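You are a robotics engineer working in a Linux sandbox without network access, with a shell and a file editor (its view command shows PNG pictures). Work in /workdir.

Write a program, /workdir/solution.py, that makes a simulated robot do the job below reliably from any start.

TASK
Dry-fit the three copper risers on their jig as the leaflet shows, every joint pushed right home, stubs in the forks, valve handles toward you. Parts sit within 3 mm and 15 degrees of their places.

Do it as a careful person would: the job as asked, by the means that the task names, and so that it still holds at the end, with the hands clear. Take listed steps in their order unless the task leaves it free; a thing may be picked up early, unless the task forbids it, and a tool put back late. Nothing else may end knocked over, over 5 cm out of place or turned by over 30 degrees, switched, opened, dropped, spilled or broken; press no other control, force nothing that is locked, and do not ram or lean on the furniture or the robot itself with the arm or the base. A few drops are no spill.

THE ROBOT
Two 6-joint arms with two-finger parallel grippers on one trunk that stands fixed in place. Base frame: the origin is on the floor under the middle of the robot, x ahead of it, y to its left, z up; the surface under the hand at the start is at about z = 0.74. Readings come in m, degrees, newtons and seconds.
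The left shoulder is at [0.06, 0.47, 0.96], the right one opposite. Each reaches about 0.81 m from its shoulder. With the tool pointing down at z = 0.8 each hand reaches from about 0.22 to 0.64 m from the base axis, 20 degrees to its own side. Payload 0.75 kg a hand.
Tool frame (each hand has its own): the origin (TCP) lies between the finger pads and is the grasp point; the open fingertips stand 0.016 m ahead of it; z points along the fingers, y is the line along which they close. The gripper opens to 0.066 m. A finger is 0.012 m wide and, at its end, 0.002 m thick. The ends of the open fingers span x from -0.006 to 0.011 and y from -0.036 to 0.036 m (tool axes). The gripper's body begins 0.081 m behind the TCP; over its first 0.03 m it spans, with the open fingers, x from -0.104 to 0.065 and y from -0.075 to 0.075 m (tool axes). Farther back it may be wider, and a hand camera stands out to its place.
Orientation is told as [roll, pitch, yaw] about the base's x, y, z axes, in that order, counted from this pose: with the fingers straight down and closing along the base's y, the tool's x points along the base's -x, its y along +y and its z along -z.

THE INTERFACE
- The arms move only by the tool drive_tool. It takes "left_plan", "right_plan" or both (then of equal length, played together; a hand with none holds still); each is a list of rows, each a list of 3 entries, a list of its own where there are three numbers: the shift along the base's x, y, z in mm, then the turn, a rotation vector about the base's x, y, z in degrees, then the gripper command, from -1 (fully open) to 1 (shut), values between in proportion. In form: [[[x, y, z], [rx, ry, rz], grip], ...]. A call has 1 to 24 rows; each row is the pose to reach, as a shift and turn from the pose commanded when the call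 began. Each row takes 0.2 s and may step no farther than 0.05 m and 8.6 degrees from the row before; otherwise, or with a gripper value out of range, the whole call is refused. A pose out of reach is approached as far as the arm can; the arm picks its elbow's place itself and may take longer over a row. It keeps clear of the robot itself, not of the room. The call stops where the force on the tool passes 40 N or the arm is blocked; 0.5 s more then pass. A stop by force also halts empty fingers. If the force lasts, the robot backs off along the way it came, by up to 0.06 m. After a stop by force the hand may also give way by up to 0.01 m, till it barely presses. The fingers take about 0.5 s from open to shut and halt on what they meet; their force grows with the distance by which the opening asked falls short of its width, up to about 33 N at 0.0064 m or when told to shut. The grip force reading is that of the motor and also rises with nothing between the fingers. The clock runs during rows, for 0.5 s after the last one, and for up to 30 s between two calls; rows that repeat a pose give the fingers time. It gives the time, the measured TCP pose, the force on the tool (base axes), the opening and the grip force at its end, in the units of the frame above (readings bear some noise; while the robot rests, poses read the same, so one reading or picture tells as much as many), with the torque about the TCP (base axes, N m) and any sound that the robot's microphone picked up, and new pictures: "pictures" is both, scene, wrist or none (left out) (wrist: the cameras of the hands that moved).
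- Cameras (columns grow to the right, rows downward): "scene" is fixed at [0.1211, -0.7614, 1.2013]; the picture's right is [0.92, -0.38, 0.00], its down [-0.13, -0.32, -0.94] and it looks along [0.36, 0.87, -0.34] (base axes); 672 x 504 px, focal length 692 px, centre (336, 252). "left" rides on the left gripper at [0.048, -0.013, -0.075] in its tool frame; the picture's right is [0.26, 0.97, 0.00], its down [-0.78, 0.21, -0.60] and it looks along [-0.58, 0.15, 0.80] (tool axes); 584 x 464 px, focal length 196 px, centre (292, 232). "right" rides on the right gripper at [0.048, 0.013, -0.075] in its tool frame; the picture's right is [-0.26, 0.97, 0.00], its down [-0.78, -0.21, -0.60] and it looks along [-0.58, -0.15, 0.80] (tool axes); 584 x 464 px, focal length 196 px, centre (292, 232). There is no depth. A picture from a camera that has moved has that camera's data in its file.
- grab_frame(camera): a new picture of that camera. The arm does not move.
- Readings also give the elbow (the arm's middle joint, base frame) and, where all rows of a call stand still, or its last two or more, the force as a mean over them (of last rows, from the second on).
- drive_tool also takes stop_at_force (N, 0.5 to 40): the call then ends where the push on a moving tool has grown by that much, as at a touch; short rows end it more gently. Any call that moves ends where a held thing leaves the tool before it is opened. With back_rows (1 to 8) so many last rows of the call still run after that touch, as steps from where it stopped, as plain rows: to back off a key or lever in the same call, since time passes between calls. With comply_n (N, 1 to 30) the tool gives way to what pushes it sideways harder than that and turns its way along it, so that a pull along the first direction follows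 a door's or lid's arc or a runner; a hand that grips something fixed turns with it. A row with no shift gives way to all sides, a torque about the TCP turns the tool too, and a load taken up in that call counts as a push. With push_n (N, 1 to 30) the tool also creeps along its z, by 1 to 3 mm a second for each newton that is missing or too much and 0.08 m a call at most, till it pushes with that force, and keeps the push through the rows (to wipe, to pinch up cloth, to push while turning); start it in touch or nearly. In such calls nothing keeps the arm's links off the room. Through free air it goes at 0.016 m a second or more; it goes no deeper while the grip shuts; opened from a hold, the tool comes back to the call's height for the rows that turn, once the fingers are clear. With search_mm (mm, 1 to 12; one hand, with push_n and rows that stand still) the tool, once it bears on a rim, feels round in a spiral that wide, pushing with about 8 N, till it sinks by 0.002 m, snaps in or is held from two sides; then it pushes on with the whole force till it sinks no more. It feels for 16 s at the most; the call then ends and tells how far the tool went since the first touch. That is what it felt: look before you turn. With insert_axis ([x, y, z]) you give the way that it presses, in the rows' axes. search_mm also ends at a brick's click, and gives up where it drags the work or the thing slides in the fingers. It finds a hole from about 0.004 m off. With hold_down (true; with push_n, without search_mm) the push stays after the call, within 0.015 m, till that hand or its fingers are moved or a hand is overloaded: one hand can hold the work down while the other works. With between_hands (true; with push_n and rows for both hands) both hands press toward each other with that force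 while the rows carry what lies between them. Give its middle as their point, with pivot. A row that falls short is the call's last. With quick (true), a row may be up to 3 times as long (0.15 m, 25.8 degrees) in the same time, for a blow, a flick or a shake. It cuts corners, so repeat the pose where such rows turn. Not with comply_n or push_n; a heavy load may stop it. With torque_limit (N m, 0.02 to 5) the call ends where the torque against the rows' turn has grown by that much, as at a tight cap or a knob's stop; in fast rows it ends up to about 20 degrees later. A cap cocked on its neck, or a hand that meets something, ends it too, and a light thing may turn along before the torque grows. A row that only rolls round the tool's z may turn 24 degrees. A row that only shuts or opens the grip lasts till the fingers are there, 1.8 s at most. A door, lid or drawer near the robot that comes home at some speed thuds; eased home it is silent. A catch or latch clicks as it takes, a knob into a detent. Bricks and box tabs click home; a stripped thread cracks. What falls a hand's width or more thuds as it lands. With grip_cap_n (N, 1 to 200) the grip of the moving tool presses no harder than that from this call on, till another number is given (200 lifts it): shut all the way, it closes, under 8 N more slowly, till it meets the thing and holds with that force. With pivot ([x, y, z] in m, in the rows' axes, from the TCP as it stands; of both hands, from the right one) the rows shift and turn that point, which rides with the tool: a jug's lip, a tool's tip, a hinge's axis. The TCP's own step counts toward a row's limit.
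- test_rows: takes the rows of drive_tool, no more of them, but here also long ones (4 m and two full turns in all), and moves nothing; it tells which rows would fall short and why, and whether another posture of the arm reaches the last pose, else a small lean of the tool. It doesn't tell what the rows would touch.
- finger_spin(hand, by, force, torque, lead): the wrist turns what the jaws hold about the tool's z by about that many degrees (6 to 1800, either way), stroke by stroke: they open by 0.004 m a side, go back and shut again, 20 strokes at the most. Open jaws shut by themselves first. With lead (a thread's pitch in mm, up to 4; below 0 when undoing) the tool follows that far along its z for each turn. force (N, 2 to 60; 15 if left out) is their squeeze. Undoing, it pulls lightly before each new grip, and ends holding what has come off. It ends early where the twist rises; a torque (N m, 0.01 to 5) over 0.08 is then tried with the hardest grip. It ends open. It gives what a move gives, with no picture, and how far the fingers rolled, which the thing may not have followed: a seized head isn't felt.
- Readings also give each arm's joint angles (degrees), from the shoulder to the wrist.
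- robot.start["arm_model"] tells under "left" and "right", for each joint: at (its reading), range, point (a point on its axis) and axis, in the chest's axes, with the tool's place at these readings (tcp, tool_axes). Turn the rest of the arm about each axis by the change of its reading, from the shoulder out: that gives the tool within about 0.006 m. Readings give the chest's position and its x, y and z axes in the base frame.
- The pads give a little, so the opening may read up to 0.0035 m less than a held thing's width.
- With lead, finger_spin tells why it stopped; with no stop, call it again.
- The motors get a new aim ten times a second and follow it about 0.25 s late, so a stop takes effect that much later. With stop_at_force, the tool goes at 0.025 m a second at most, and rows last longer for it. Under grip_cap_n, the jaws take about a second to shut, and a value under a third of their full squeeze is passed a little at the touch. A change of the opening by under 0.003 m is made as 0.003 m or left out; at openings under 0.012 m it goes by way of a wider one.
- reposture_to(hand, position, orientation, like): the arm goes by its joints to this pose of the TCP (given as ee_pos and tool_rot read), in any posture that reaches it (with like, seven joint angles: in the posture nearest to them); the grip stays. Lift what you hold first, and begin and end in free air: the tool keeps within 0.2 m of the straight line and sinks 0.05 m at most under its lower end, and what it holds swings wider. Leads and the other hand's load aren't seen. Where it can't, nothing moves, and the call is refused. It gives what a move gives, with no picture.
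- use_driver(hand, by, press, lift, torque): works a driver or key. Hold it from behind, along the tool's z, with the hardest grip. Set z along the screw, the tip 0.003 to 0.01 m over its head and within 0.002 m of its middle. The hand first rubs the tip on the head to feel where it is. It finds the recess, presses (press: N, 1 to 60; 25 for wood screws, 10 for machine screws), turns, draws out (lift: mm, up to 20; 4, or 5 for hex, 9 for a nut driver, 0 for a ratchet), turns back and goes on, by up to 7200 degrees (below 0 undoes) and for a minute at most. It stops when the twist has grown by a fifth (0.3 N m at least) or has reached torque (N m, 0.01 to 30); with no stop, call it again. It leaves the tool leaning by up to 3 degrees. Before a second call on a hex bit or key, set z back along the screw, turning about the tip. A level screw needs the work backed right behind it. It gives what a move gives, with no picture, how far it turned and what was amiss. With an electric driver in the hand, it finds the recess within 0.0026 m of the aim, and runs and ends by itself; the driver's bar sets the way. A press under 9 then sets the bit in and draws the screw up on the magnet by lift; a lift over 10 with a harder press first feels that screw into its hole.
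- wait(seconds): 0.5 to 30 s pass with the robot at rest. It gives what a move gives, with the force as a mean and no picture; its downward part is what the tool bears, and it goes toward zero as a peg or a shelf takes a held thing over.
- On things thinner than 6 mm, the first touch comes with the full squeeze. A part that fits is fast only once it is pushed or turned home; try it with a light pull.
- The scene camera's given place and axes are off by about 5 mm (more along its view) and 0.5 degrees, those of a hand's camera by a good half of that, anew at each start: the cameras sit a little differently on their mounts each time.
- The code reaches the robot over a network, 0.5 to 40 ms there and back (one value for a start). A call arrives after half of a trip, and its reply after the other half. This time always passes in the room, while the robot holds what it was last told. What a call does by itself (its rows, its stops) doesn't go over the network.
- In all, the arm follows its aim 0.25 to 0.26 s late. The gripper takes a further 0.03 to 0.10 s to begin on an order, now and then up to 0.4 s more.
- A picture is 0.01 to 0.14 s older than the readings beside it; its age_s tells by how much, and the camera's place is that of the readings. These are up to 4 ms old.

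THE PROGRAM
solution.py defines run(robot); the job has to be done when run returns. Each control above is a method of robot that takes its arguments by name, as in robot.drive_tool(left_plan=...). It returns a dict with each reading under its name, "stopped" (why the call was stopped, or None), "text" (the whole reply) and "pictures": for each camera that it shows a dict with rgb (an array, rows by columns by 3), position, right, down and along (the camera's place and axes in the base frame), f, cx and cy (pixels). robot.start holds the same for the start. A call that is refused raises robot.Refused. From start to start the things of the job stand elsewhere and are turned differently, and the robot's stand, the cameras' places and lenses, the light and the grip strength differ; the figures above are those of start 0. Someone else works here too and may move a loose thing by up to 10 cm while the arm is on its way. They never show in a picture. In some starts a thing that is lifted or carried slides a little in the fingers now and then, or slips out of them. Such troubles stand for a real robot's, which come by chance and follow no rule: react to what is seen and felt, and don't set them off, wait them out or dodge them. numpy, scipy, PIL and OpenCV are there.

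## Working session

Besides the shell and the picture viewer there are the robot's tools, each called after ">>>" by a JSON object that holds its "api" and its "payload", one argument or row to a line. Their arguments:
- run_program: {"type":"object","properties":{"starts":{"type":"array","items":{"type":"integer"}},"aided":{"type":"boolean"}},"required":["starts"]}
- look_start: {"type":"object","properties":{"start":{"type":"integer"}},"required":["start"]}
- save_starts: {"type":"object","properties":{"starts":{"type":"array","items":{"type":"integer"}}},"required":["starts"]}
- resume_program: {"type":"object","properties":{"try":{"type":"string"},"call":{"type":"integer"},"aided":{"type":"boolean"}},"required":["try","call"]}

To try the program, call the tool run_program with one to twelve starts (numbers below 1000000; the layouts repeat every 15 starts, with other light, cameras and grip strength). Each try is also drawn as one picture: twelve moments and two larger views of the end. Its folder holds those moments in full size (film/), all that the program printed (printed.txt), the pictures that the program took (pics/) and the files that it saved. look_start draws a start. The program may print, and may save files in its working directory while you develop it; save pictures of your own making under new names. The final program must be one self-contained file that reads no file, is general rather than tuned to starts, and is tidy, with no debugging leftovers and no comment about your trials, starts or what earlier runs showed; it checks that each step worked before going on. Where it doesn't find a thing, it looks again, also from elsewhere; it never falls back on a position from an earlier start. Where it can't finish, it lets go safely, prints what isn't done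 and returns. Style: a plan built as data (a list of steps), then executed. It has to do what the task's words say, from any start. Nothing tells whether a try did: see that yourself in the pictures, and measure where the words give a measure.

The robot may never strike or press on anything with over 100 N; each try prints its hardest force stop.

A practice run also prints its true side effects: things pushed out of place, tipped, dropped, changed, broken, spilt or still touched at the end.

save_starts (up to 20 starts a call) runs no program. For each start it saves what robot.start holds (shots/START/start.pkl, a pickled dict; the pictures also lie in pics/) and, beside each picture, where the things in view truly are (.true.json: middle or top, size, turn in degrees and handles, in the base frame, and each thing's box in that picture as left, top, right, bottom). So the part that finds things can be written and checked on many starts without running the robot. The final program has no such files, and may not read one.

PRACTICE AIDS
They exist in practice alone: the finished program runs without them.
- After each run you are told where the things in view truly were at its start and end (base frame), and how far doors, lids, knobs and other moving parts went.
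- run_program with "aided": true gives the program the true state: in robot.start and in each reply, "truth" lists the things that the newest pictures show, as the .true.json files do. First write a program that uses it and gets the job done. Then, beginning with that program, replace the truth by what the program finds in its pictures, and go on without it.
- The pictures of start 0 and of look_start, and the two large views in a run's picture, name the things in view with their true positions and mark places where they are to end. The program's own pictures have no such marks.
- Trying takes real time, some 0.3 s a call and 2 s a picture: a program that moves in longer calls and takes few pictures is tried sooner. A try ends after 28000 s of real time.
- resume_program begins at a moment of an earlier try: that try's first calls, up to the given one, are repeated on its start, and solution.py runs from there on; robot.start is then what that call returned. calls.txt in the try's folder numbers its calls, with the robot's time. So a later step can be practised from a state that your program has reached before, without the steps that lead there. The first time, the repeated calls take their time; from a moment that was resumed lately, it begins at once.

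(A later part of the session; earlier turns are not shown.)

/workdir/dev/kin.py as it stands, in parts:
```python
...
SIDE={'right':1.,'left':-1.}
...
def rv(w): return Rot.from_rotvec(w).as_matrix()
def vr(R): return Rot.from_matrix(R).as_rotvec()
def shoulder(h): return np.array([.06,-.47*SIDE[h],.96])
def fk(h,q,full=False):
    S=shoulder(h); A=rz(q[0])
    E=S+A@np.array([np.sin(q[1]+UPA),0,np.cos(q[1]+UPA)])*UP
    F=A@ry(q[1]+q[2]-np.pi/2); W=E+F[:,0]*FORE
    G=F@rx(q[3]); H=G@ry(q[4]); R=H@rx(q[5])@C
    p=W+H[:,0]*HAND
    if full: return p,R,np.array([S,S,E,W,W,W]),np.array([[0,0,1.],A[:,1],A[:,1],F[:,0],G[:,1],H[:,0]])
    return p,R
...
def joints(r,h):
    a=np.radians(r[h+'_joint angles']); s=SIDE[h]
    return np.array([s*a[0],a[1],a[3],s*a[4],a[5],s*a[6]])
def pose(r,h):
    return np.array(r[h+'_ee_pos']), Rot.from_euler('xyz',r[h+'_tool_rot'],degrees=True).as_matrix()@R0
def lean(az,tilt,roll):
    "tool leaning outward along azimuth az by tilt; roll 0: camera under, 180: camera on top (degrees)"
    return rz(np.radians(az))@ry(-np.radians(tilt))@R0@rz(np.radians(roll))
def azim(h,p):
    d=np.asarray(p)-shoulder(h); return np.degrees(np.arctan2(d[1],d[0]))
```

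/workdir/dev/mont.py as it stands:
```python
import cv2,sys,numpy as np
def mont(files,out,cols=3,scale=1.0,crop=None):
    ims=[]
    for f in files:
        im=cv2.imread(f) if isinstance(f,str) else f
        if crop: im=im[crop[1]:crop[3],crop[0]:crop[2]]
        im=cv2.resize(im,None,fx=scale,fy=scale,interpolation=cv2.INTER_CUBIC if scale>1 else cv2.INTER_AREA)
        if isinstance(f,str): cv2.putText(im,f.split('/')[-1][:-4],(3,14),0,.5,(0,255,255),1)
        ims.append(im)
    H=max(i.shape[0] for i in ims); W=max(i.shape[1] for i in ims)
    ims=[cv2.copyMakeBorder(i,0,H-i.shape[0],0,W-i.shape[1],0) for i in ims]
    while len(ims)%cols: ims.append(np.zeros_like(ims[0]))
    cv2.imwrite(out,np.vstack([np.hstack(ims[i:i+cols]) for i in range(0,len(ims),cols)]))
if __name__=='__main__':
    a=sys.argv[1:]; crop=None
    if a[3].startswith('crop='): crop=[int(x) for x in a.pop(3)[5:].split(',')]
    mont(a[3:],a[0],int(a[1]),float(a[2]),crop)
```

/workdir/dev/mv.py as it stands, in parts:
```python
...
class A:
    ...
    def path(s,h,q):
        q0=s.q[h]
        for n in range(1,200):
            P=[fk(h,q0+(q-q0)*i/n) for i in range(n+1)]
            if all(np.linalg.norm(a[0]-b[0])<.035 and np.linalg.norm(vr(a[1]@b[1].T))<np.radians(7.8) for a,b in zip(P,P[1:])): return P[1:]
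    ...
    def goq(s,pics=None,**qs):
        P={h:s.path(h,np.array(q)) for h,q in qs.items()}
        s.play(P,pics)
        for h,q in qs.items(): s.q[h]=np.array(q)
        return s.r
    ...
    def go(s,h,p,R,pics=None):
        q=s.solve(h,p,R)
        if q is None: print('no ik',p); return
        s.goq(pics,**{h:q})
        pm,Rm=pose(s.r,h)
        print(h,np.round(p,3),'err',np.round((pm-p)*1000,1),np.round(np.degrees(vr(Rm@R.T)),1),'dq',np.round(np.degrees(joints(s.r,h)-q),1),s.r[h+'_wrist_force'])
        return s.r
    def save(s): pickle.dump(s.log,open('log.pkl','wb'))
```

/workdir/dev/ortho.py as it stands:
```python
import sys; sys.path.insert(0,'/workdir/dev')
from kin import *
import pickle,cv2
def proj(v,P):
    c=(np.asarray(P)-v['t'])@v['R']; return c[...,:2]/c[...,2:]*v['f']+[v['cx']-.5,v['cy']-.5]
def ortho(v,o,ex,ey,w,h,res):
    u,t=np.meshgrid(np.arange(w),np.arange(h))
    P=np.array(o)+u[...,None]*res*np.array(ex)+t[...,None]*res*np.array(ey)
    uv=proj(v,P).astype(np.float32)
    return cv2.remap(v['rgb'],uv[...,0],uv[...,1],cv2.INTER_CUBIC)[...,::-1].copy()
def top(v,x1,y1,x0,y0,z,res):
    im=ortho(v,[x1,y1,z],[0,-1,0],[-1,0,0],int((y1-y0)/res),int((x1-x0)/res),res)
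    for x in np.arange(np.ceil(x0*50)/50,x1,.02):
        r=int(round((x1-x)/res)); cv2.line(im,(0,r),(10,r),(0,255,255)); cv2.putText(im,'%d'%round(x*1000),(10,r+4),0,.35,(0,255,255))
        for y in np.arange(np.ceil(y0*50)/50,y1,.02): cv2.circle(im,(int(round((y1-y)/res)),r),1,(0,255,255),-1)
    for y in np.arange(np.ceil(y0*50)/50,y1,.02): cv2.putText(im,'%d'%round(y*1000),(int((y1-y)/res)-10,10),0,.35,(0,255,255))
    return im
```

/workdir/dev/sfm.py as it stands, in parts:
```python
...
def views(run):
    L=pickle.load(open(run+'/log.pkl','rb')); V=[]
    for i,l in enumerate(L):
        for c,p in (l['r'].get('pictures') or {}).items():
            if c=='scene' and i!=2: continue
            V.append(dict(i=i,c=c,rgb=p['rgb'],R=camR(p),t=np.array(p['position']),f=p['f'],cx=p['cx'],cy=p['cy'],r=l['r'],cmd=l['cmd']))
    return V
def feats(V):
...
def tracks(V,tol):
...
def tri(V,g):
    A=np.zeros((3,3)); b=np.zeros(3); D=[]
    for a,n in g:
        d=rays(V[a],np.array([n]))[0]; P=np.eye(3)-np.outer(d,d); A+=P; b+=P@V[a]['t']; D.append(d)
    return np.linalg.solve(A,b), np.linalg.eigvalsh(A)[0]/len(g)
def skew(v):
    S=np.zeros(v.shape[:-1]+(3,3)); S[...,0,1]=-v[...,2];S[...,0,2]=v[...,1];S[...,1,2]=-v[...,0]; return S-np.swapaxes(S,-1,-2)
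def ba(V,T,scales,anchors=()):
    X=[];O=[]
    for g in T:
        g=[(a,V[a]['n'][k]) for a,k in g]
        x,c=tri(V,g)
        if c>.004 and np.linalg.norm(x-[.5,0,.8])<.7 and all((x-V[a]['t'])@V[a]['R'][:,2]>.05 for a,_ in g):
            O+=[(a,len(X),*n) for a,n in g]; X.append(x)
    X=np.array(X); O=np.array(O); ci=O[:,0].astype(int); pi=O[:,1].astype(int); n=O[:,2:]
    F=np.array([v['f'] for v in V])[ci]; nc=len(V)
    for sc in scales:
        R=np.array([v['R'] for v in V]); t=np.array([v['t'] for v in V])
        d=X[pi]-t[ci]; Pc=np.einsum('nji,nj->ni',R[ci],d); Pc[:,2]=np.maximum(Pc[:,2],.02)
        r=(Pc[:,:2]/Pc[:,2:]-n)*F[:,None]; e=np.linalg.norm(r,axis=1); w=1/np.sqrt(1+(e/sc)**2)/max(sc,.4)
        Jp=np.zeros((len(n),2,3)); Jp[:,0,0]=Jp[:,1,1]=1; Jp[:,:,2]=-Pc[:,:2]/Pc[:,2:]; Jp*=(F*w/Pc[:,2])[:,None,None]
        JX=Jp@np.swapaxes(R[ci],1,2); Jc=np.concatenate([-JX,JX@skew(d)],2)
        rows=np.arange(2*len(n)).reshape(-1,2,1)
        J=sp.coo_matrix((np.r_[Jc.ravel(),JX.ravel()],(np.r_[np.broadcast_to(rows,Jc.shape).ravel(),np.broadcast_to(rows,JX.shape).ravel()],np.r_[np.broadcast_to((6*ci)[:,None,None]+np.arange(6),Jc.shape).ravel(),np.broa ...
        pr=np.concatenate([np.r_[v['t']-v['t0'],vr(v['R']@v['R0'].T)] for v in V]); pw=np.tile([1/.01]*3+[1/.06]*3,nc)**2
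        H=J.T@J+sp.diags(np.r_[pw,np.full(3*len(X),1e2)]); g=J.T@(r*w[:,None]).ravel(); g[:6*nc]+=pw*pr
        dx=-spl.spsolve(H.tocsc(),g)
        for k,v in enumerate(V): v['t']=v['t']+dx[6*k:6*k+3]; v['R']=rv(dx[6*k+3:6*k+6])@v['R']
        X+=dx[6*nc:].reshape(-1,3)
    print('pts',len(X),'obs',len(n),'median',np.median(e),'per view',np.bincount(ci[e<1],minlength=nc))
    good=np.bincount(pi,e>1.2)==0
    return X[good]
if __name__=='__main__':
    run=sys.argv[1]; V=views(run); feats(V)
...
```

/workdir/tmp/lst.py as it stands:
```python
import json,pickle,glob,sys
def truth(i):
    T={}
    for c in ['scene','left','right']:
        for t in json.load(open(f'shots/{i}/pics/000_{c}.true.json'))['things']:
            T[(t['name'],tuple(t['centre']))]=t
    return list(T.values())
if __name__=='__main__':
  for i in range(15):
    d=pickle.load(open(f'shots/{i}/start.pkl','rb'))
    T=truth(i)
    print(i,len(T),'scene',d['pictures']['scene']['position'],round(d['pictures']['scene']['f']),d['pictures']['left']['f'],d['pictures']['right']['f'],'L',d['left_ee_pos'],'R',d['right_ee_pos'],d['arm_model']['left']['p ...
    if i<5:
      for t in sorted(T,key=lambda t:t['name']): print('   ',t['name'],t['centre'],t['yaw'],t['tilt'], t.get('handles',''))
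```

View /workdir/tmp/m.png

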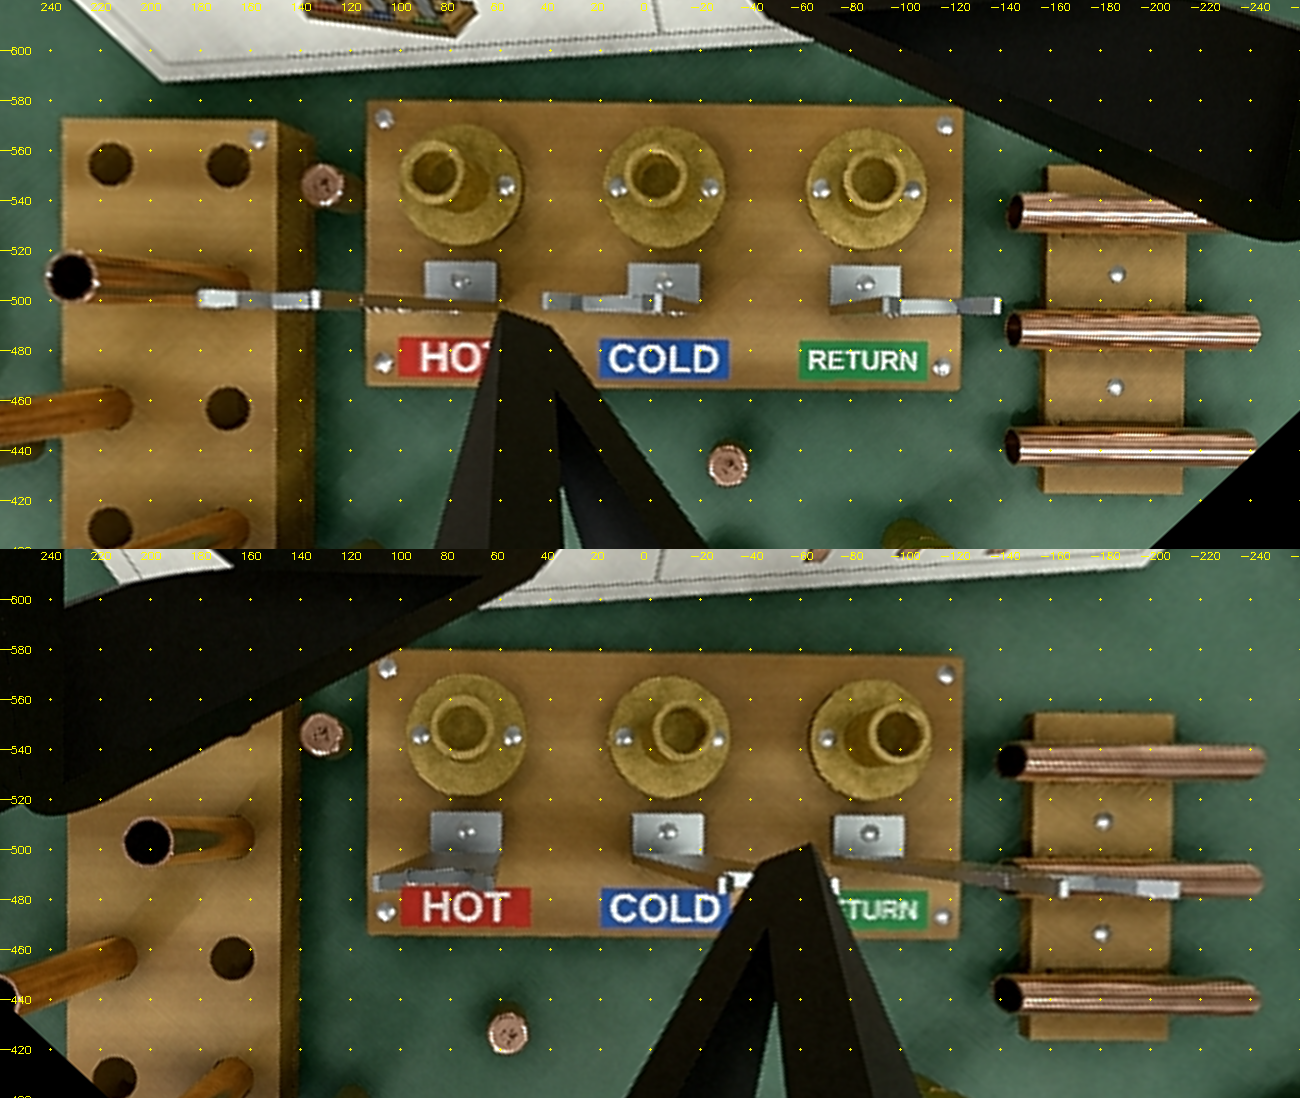

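```bash
cd /workdir; cat > dev/cal.py <<'E'
import sys; sys.path.insert(0,'/workdir/dev')
from sfm import *
np.set_printoptions(suppress=True,linewidth=200,precision=2)
NP=20
def campose(v,y):
    h=v['c']; dq=y[:6]
    p0,Ra=v['fk']; p1,Rb=fk(h,v['q']+dq); dR=Rb@Ra.T; S=shoulder(h)
    Rc=dR@v['R0']@rv(y[6:9]); tc=p1+dR@(v['t0']-p0)+dR@v['Rt']@y[9:12]
    B=rv(y[12:15]); return B@Rc, S+B@(tc-S)+y[15:18]
def kba(V,T,Y,scales,sig,loose=(.0003,.001)):
    X=[];O=[]
    for g in T:
        g=[(a,V[a]['n'][k]) for a,k in g]
        x,c=tri(V,g)
        if c>.004 and np.linalg.norm(x-[.5,0,.8])<.7 and all((x-V[a]['t'])@V[a]['R'][:,2]>.05 for a,_ in g):
            O+=[(a,len(X),*n) for a,n in g]; X.append(x)
    X=np.array(X); O=np.array(O); ci=O[:,0].astype(int); pi=O[:,1].astype(int); n=O[:,2:]
    F=np.array([v['f'] for v in V])[ci]; nc=len(V); arm=[int(v['c']=='left') for v in V]
    for sc in scales:
        R=np.array([v['R'] for v in V]); t=np.array([v['t'] for v in V])
        d=X[pi]-t[ci]; Pc=np.einsum('nji,nj->ni',R[ci],d); Pc[:,2]=np.maximum(Pc[:,2],.02)
        r=(Pc[:,:2]/Pc[:,2:]-n)*F[:,None]; e=np.linalg.norm(r,axis=1); w=1/np.sqrt(1+(e/sc)**2)/max(sc,.4)
        Jp=np.zeros((len(n),2,3)); Jp[:,0,0]=Jp[:,1,1]=1; Jp[:,:,2]=-Pc[:,:2]/Pc[:,2:]; Jp*=(F*w/Pc[:,2])[:,None,None]
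        JX=Jp@np.swapaxes(R[ci],1,2); Jc=np.concatenate([-JX,JX@skew(d)],2)
        rows=np.arange(2*len(n)).reshape(-1,2,1); N=6*nc+3*len(X)+2*NP
        J=sp.coo_matrix((np.r_[Jc.ravel(),JX.ravel()],(np.r_[np.broadcast_to(rows,Jc.shape).ravel(),np.broadcast_to(rows,JX.shape).ravel()],np.r_[np.broadcast_to((6*ci)[:,None,None]+np.arange(6),Jc.shape).ravel(),np.broadcast_to((6*nc+3*pi)[:,None,None]+np.arange(3),JX.shape).ravel()])),shape=(2*len(n),N)).tocsr()
        K=np.zeros((6*nc,N)); kr=np.zeros(6*nc); W=1/np.repeat(loose,3)
        for k,v in enumerate(V):
            def f(y): Rc,tc=campose(v,y); return np.r_[v['t']-tc,vr(v['R']@Rc.T)]*W
            y=Y[arm[k]]; f0=f(y); kr[6*k:6*k+6]=f0; K[6*k:6*k+6,6*k:6*k+6]=np.diag(W)
            for j in range(NP): K[6*k:6*k+6,N-2*NP+NP*arm[k]+j]=(f(y+1e-5*np.eye(NP)[j])-f0)/1e-5
        K=sp.csr_matrix(K); pw=np.tile(1/sig**2,2)
        H=J.T@J+K.T@K+sp.diags(np.r_[np.zeros(6*nc),np.full(3*len(X),1e2),pw]); g=J.T@(r*w[:,None]).ravel()+K.T@kr; g[-2*NP:]+=pw*Y.ravel()
        dx=-spl.spsolve(H.tocsc(),g)
        for k,v in enumerate(V): v['t']=v['t']+dx[6*k:6*k+3]; v['R']=rv(dx[6*k+3:6*k+6])@v['R']
        X+=dx[6*nc:-2*NP].reshape(-1,3); Y+=dx[-2*NP:].reshape(2,NP)
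    k=kr.reshape(-1,6)/W
    print('pts',len(X),'median',np.median(e).round(3),'cost',np.log(1+(e/.5)**2).sum().round(0),(kr**2).sum().round(0),'kin rms mm',np.sqrt((k[:,:3]**2).mean(0))*1000,'deg',np.degrees(np.sqrt((k[:,3:]**2).mean(0))))
    for y in Y: print('  off',np.degrees(y[:6]),'cam',np.degrees(y[6:9]),y[9:12]*1000,'base',np.degrees(y[12:15]),y[15:18]*1000)
    return X[np.bincount(pi,e>1.2)==0]
if __name__=='__main__':
    run=sys.argv[1]; V=[v for v in views(run) if v['c']!='scene' and v['i']]; feats(V)
    for v in V:
        v['R0']=v['R']; v['t0']=v['t']; v['q']=joints(v['r'],v['c']); v['fk']=fk(v['c'],v['q']); v['Rt']=pose(v['r'],v['c'])[1]
    sig=np.r_[[.03]*6,[.006]*3,[.003]*3,[1e-6]*8]
    Y=np.zeros((2,NP))
    kba(V,tracks(V,.15),Y,[20,10,5,3,2,1,1,.7],sig)
    T=tracks(V,.008)
    X=kba(V,T,Y,[2,1,.7,.5,.5],sig)
    pickle.dump(([{k:x for k,x in v.items() if k!='d'} for v in V],X,Y),open(run+'/cal.pkl','wb'))
    sig=np.r_[[.03]*6,[.006]*3,[.003]*3,[.01]*3,[.005]*3,[1e-6]*2]
    X=kba(V,T,Y,[2,1,.7,.5,.5],sig)
    pickle.dump(([{k:x for k,x in v.items() if k!='d'} for v in V],X,Y),open(run+'/cal2.pkl','wb'))
E
time python3 dev/cal.py runs/004_start6
python3 - <<'E'
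import sys; sys.path.insert(0,'/workdir/dev'); sys.path.insert(0,'/workdir/tmp')
from ortho import *
from mont import mont
from lst import truth
out=[]
for f in ('cal','cal2'):
  V,X,Y=pickle.load(open(f'runs/004_start6/{f}.pkl','rb'))
  D={v['i']:v for v in V}
  for i in (10,):
    v=D[i]; im=cv2.resize(v['rgb'][...,::-1],None,fx=2,fy=2,interpolation=cv2.INTER_CUBIC)
    for t in truth(6):
        p=np.array(t['centre']); 
        if t['tilt']==0: p[2]=t['foot_top_z'][1]
        cv2.circle(im,tuple(((proj(v,p)+.5)*2-.5).round().astype(int).tolist()),2,(255,255,0),-1)
    out.append(im[80:800,:900])
mont(out,'tmp/m.png',2,.85)
E
```

```text
pts 1087 median 0.288 cost 5601.0 80.0 kin rms mm [0.16 0.22 0.12] deg [0.04 0.02 0.03]
  off [ 1.21 -0.15  0.36 -1.89 -1.18 -1.31] cam [ 0.29 -0.06 -0.07] [ 3.23 -2.95  1.97] base [-0. -0.  0.] [-0. -0. -0.]
  off [ 1.57 -0.19  0.18 -3.35  1.53  1.5 ] cam [0.01 0.1  0.14] [-0.95 -1.15 -1.06] base [-0.  0.  0.] [0. 0. 0.]
pts 1184 median 0.25 cost 4651.0 118.0 kin rms mm [0.2  0.26 0.14] deg [0.04 0.03 0.05]
  off [ 1.23 -0.16  0.33 -1.91 -1.16 -1.32] cam [ 0.28 -0.06 -0.08] [ 3.23 -2.93  1.97] base [-0. -0.  0.] [-0. -0. -0.]
  off [ 1.59 -0.22  0.17 -3.37  1.57  1.5 ] cam [-0.01  0.11  0.16] [-0.86 -1.24 -1.16] base [-0.  0.  0.] [0. 0. 0.]
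pts 1184 median 0.249 cost 4641.0 81.0 kin rms mm [0.14 0.18 0.13] deg [0.04 0.02 0.04]
  off [ 1.09  0.1  -0.44 -1.82 -0.61 -1.26] cam [ 0.28 -0.07 -0.05] [ 3.14 -2.99  2.66] base [-0.12 -0.04  0.12] [-1.14 -2.82 -1.24]
  off [ 1.22  0.45 -0.39 -3.38  1.62  1.44] cam [-0.02  0.1   0.16] [-1.06 -1.27  0.53] base [-0.2  -0.03  0.14] [0.69 3.21 1.86]
real	0m28.386s
user	0m31.706s
sys	0m1.080s
```

View /workdir/tmp/m.png

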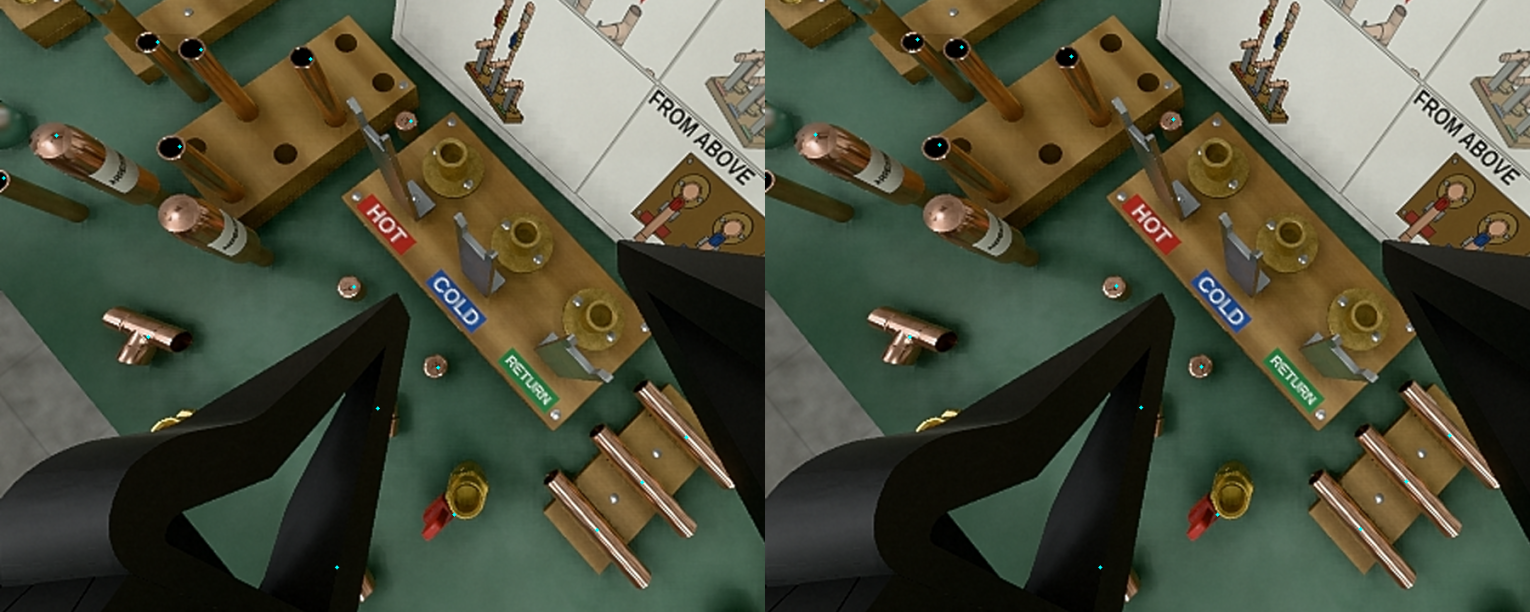

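```bash
cd /workdir; cat > solution.py <<'E'
import sys; sys.path.insert(0,'/workdir/dev')
from mv import *
import builtins
def run(robot):
    a=A(robot)
    park={h:np.radians([0,-20,100,0,80,0]) for h in SIDE}
    a.goq(**park)
    h='right'
    V=[((.31,-.08,.90),0,0),((.31,-.07,.80),0,0),((.27,-.10,.80),15,0),((.31,-.07,.85),0,0),((.39,-.01,.85),10,0),((.38,-.01,.80),15,0),((.38,-.03,.86),15,0),((.39,-.09,.83),0,0),((.35,-.13,.82),20,0),((.39,-.09,.83),0,70),((.39,-.09,.83),0,-60),
       ((.42,-.06,.88),30,0),((.45,-.05,.88),40,20),((.48,-.05,.89),40,10),((.44,-.09,.88),40,30),((.50,-.12,.90),30,0),((.53,-.04,.89),35,0),((.53,0.0,.93),60,0)]
    for p,t,r in V:
        p=np.array(p); a.go(h,p,lean(azim(h,p),t,r),pics='wrist')
    a.goq(**{h:park[h]})
    h='left'
    for p,t,r in [((.33,.18,.93),10,0),((.33,.23,.86),20,0),((.37,.22,.87),10,0),((.31,.08,.85),20,0),((.30,.04,.83),15,0),((.44,.05,.89),40,0),((.55,.10,.90),35,0),((.34,.12,.95),30,0),((.30,.15,1.02),50,0)]:
        p=np.array(p); a.go(h,p,lean(azim(h,p),t,r),pics='wrist')
    a.go('left',np.array([.32,.09,1.05]),lean(-80,60,0))
    for r,g in ((0,-1),(45,-1),(90,-1),(135,-1),(180,-1),(90,1),(0,1),(0,0)):
        a.g['right']=g
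        a.go('right',np.array([.35,-.08,.99]),lean(0,0,r))
        robot.wait(seconds=.5)
        for c in ('left','right'):
            a.r=robot.grab_frame(camera=c); a.log.append(dict(r=a.r,cmd=dict(a.cmd)))
    print(a.r['text'])
    a.save()
E
sed -i 's/^        print(h,np.round(p,3).*$//' dev/mv.py
```

```text
(no output)
```

>>> {"api": "run_program", "payload": {
  "starts": [6]
}}

```text
start 6: the program ran to its end; ended at 89 s after 64 calls; force stops 0; side effects: none; picture: runs/005_start6/film.png
truly, at the start (base frame, m): medium cut tube middle [0.408, 0.172, 0.778], turned 90.0 degrees; medium cut tube middle [0.456, 0.218, 0.778], turned 90.0 degrees; medium cut tube middle [0.504, 0.172, 0.778], turned 90.0 degrees; bright copper tee middle [0.29, 0.131, 0.749], turned -154.0 degrees; bright copper tee middle [0.291, -0.084, 0.749], turned 169.0 degrees; bright copper elbow middle [0.38, -0.019, 0.749], turned 176.0 degrees; long cut tube middle [0.538, -0.19, 0.754], turned 0.0 degrees; bright end cap middle [0.546, 0.14, 0.747], turned 58.0 degrees; long cut tube middle [0.49, -0.19, 0.754], turned 0.0 degrees; bright end cap middle [0.433, -0.026, 0.747], turned 80.0 degrees; long cut tube middle [0.442, -0.19, 0.754], turned 0.0 degrees; bright end cap middle [0.425, 0.062, 0.747], turned 7.0 degrees; short cut tube middle [0.306, 0.251, 0.762], turned 70.0 degrees; short cut tube middle [0.437, 0.276, 0.762], turned -10.0 degrees; red-handled ball valve middle [0.385, -0.103, 0.765], turned -90.0 degrees; water hammer arrester middle [0.363, 0.21, 0.78], turned 49.0 degrees
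truly, at the end (base frame, m): medium cut tube middle [0.408, 0.172, 0.778], turned 90.0 degrees; medium cut tube middle [0.456, 0.218, 0.778], turned 90.0 degrees; medium cut tube middle [0.504, 0.172, 0.778], turned 90.0 degrees; bright copper tee middle [0.29, 0.131, 0.749], turned -154.0 degrees; bright copper tee middle [0.291, -0.084, 0.749], turned 169.0 degrees; bright copper elbow middle [0.38, -0.019, 0.749], turned 176.0 degrees; long cut tube middle [0.538, -0.19, 0.754], turned 0.0 degrees; bright end cap middle [0.546, 0.14, 0.747], turned 58.0 degrees; long cut tube middle [0.49, -0.19, 0.754], turned 0.0 degrees; bright end cap middle [0.433, -0.026, 0.747], turned 80.0 degrees; long cut tube middle [0.442, -0.19, 0.754], turned 0.0 degrees; bright end cap middle [0.425, 0.062, 0.747], turned 7.0 degrees; short cut tube middle [0.306, 0.251, 0.762], turned 70.0 degrees; short cut tube middle [0.437, 0.276, 0.762], turned -10.0 degrees; red-handled ball valve middle [0.385, -0.103, 0.765], turned -90.0 degrees; water hammer arrester middle [0.363, 0.21, 0.78], turned 49.0 degrees
taken
```

```bash
cd /workdir; P=runs/005_start6/pics; ls $P | grep png | tr '\n' ' '; python3 dev/mont.py tmp/m.png 3 0.9 $P/00{3,4,7,9}_right.png $P/01{0,1,4,5,6}_right.png
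```

```text
000_left.png 000_right.png 000_scene.png 002_right.png 004_right.png 005_right.png 006_right.png 007_right.png 008_right.png 010_right.png 011_right.png 012_right.png 013_right.png 015_right.png 016_right.png 018_right.png 019_right.png 020_right.png 021_right.png 022_right.png 024_right.png 027_left.png 028_left.png 029_left.png 030_left.png 032_left.png 033_left.png 034_left.png 035_left.png 037_left.png 042_left.png 043_right.png 046_left.png 047_right.png 051_left.png 052_right.png 057_left.png 058_right.png 062_left.png 063_right.png 068_left.png 069_right.png 073_left.png 074_right.png 077_left.png 078_right.png [ WARN:0@0.010] global loadsave.cpp:275 findDecoder imread_('runs/005_start6/pics/003_right.png'): can't open/read file: check file path/integrity
Traceback (most recent call last):
  File "/workdir/dev/mont.py", line 17, in <module>
    mont(a[3:],a[0],int(a[1]),float(a[2]),crop)
    ~~~~^^^^^^^^^^^^^^^^^^^^^^^^^^^^^^^^^^^^^^^
  File "/workdir/dev/mont.py", line 7, in mont
    im=cv2.resize(im,None,fx=scale,fy=scale,interpolation=cv2.INTER_CUBIC if scale>1 else cv2.INTER_AREA)
cv2.error: OpenCV(4.12.0) /io/opencv/modules/imgproc/src/resize.cpp:4208: error: (-215:Assertion failed) !ssize.empty() in function 'resize'
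```

View /workdir/tmp/m.png

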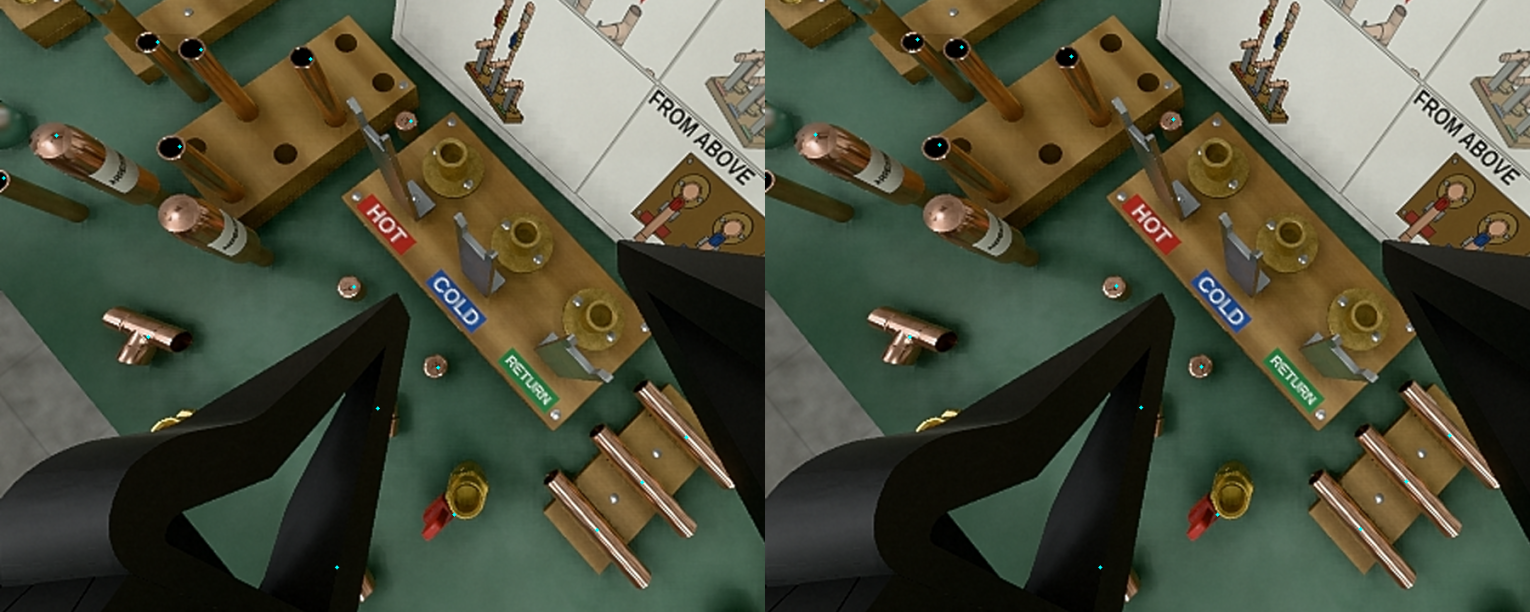

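```bash
cd /workdir; P=runs/005_start6/pics; python3 dev/mont.py tmp/m.png 3 0.9 crop=0,0,584,300 $P/00{4,5,8}_right.png $P/01{1,2,8,9}_right.png $P/020_right.png $P/028_left.png $P/033_left.png $P/034_left.png $P/035_left.png;  python3 dev/mont.py tmp/m2.png 3 0.9 crop=0,0,584,400 $P/0{42,46,51,57,62,68}_left.png
```

```text
(no output)
```

View /workdir/tmp/m.png

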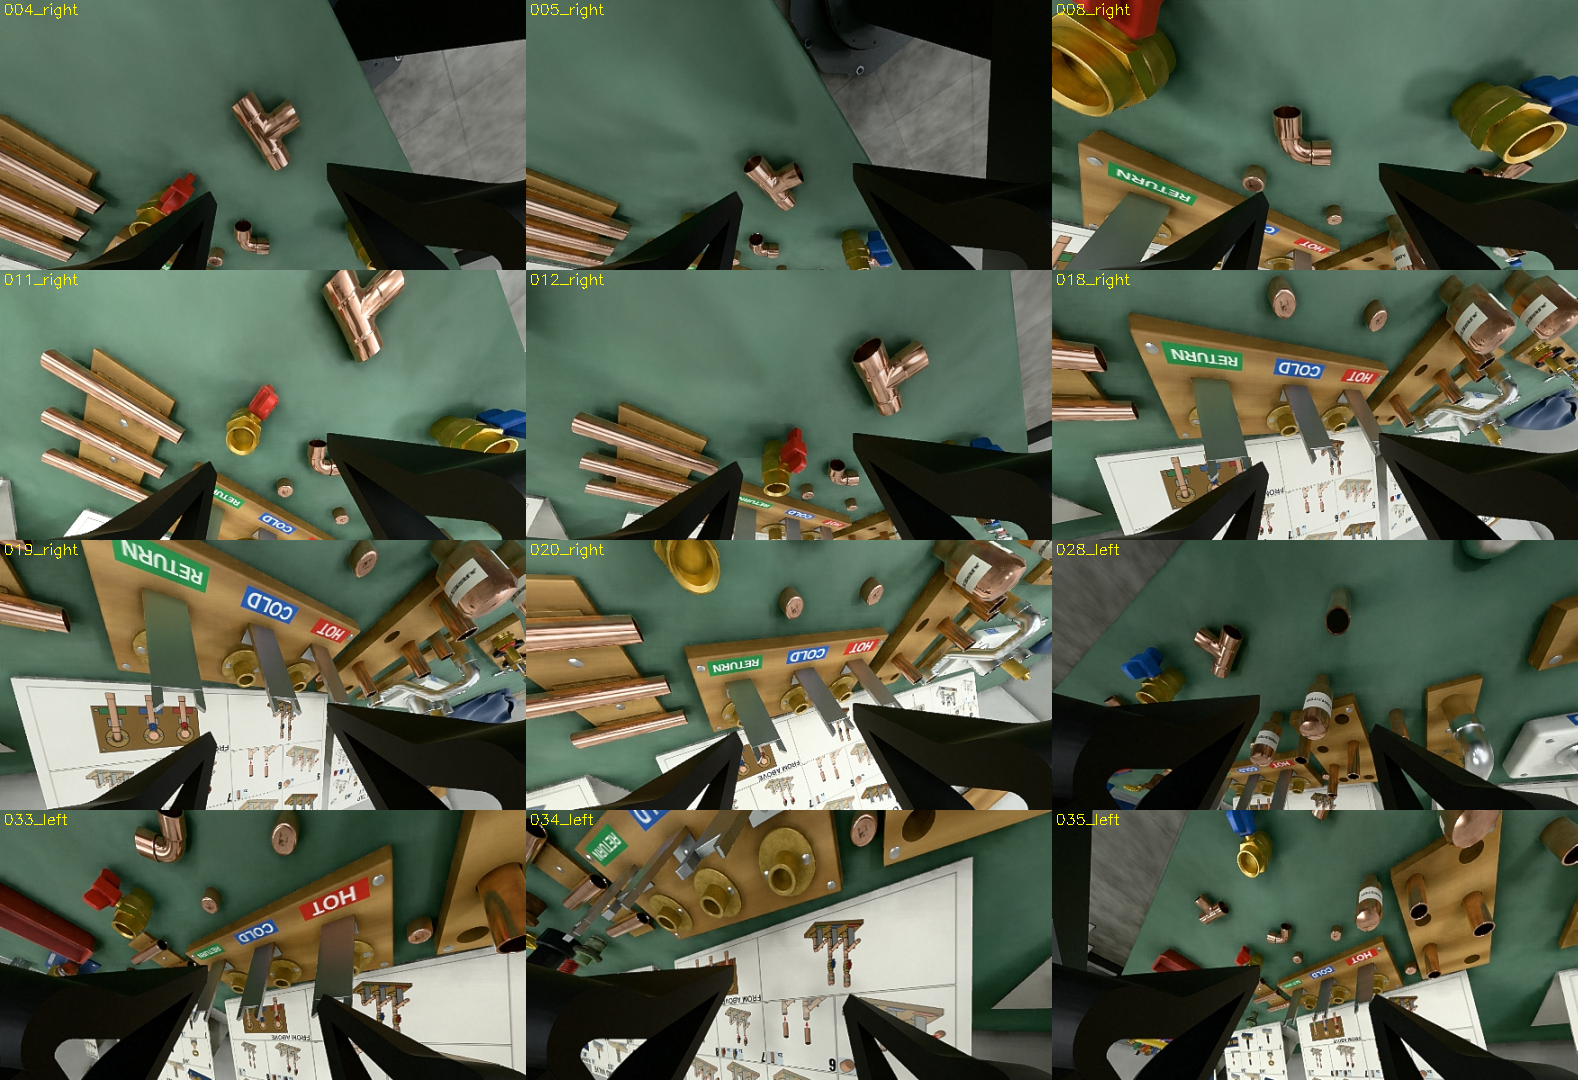

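View /workdir/tmp/m2.png

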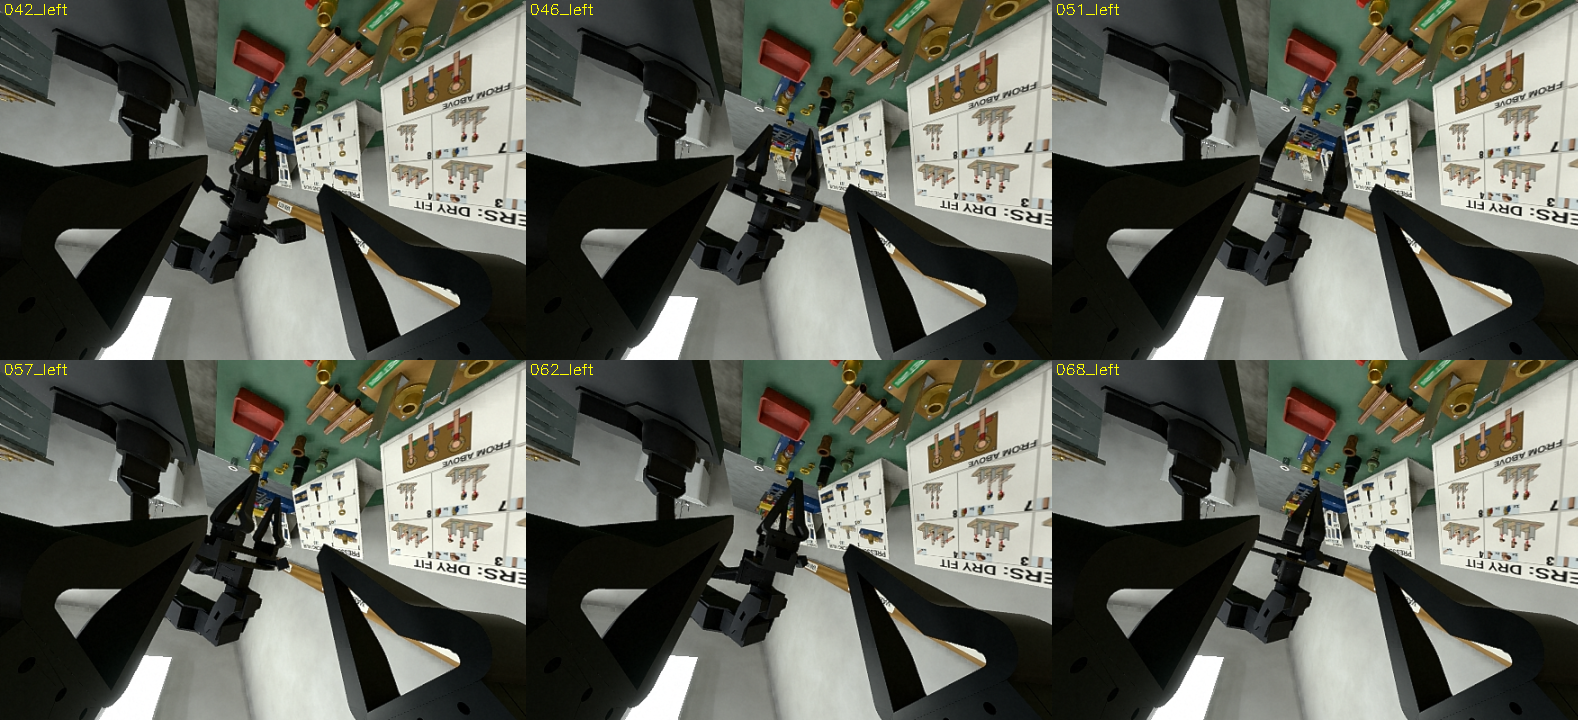

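```bash
cd /workdir; cat > dev/load.py <<'E'
import sys; sys.path.insert(0,'/workdir/dev'); sys.path.insert(0,'/workdir/tmp')
from cal import *
from ortho import *
from mont import mont
def load(run,Y):
    V=[v for v in views(run) if v['c']!='scene' and v['i']]
    L=pickle.load(open(run+'/log.pkl','rb'))
    for v in V:
        k=v['i']
        while 'left_ee_pos' not in L[k]['r']: k-=1
        v['r']=L[k]['r']
        v['R0']=v['R']; v['t0']=v['t']; v['q']=joints(v['r'],v['c']); v['fk']=fk(v['c'],v['q']); v['Rt']=pose(v['r'],v['c'])[1]
        v['R'],v['t']=campose(v,Y[int(v['c']=='left')])
    return V
def tool(r,h,Y):
    y=Y[int(h=='left')]; q=joints(r,h); p0,Ra=fk(h,q); p1,Rb=fk(h,q+y[:6]); p,R=pose(r,h); dR=Rb@Ra.T
    B=rv(y[12:15]); S=shoulder(h)
    return S+B@(p1+dR@(p-p0)-S)+y[15:18],B@dR@R
def plane(v,o,ex,ey,u0,u1,w0,w1,res,step=.01,gam=1):
    ex=np.array(ex,float); ey=np.array(ey,float)
    im=ortho(v,np.array(o)+u0*ex+w1*ey,ex,-ey,int((u1-u0)/res),int((w1-w0)/res),res)
    if gam!=1: im=(255*(im/255.)**gam).astype(np.uint8)
    for w in np.arange(np.ceil(w0/step)*step,w1,step):
        r=int(round((w1-w)/res)); cv2.putText(im,'%d'%round(w*1000),(0,r+4),0,.33,(0,255,255))
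        for u in np.arange(np.ceil(u0/step)*step,u1,step): cv2.circle(im,(int(round((u-u0)/res)),r),1,(0,255,255),-1)
    for u in np.arange(np.ceil(u0/step)*step,u1,step): cv2.putText(im,'%d'%round(u*1000),(int((u-u0)/res)-8,10),0,.33,(0,255,255))
    return im
E
python3 - <<'E'
import sys; sys.path.insert(0,'/workdir/dev')
from load import *
Y=pickle.load(open('runs/004_start6/cal2.pkl','rb'))[2]
V=load('runs/005_start6',Y); L=[v for v in V if v['c']=='left'][-8:]
out=[]
for k,ax in ((0,0),(2,1),(5,1)):
    v=L[k]; p,R=tool(v['r'],'right',Y); print((v['t']-p)@R)
    out.append(plane(v,p,R[:,ax],-R[:,2],-.13,.11,-.03,.24,.00048,.02,.5))
mont(out,'tmp/m.png',3)
d=pickle.load(open('shots/10/start.pkl','rb'))
for i,v in enumerate(V): print(i,v['i'],v['c'][0],v['t'].round(2),end='; ')
E
```

```text
[ 0.04  0.26 -0.07]
[ 0.26 -0.04 -0.08]
[ 0.26 -0.04 -0.08]
0 2 r [ 0.27 -0.12  0.97]; 1 3 r [ 0.28 -0.11  0.88]; 2 4 r [ 0.23 -0.16  0.85]; 3 5 r [ 0.27 -0.11  0.92]; 4 6 r [ 0.34 -0.06  0.91]; 5 7 r [ 0.33 -0.06  0.86]; 6 8 r [ 0.33 -0.08  0.91]; 7 9 r [ 0.34 -0.12  0.9 ]; 8 10 r [ 0.3  -0.18  0.87]; 9 11 r [ 0.34 -0.07  0.9 ]; 10 12 r [ 0.39 -0.14  0.9 ]; 11 13 r [ 0.36 -0.11  0.91]; 12 14 r [ 0.37 -0.09  0.91]; 13 15 r [ 0.4  -0.09  0.91]; 14 16 r [ 0.36 -0.12  0.9 ]; 15 17 r [ 0.43 -0.16  0.93]; 16 18 r [ 0.46 -0.09  0.92]; 17 19 r [ 0.46 -0.05  0.91]; 18 21 l [0.28 0.22 1.01]; 19 22 l [0.27 0.27 0.92]; 20 23 l [0.31 0.25 0.94]; 21 24 l [0.26 0.15 0.91]; 22 25 l [0.26 0.1  0.89]; 23 26 l [0.37 0.12 0.9 ]; 24 27 l [0.48 0.15 0.93]; 25 28 l [0.28 0.18 0.99]; 26 29 l [0.24 0.22 1.03]; 27 32 l [0.29 0.18 1.05]; 28 33 r [ 0.29 -0.07  1.06]; 29 35 l [0.29 0.18 1.05]; 30 36 r [ 0.31 -0.04  1.06]; 31 38 l [0.29 0.18 1.05]; 32 39 r [ 0.35 -0.03  1.06]; 33 42 l [0.29 0.18 1.05]; 34 43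 r [ 0.39 -0.04  1.06]; 35 45 l [0.29 0.18 1.05]; 36 46 r [ 0.4  -0.08  1.06]; 37 49 l [0.3  0.18 1.05]; 38 50 r [ 0.35 -0.03  1.06]; 39 52 l [0.3  0.18 1.05]; 40 53 r [ 0.29 -0.07  1.05]; 41 55 l [0.3  0.18 1.05]; 42 56 r [ 0.29 -0.07  1.05]; 
```

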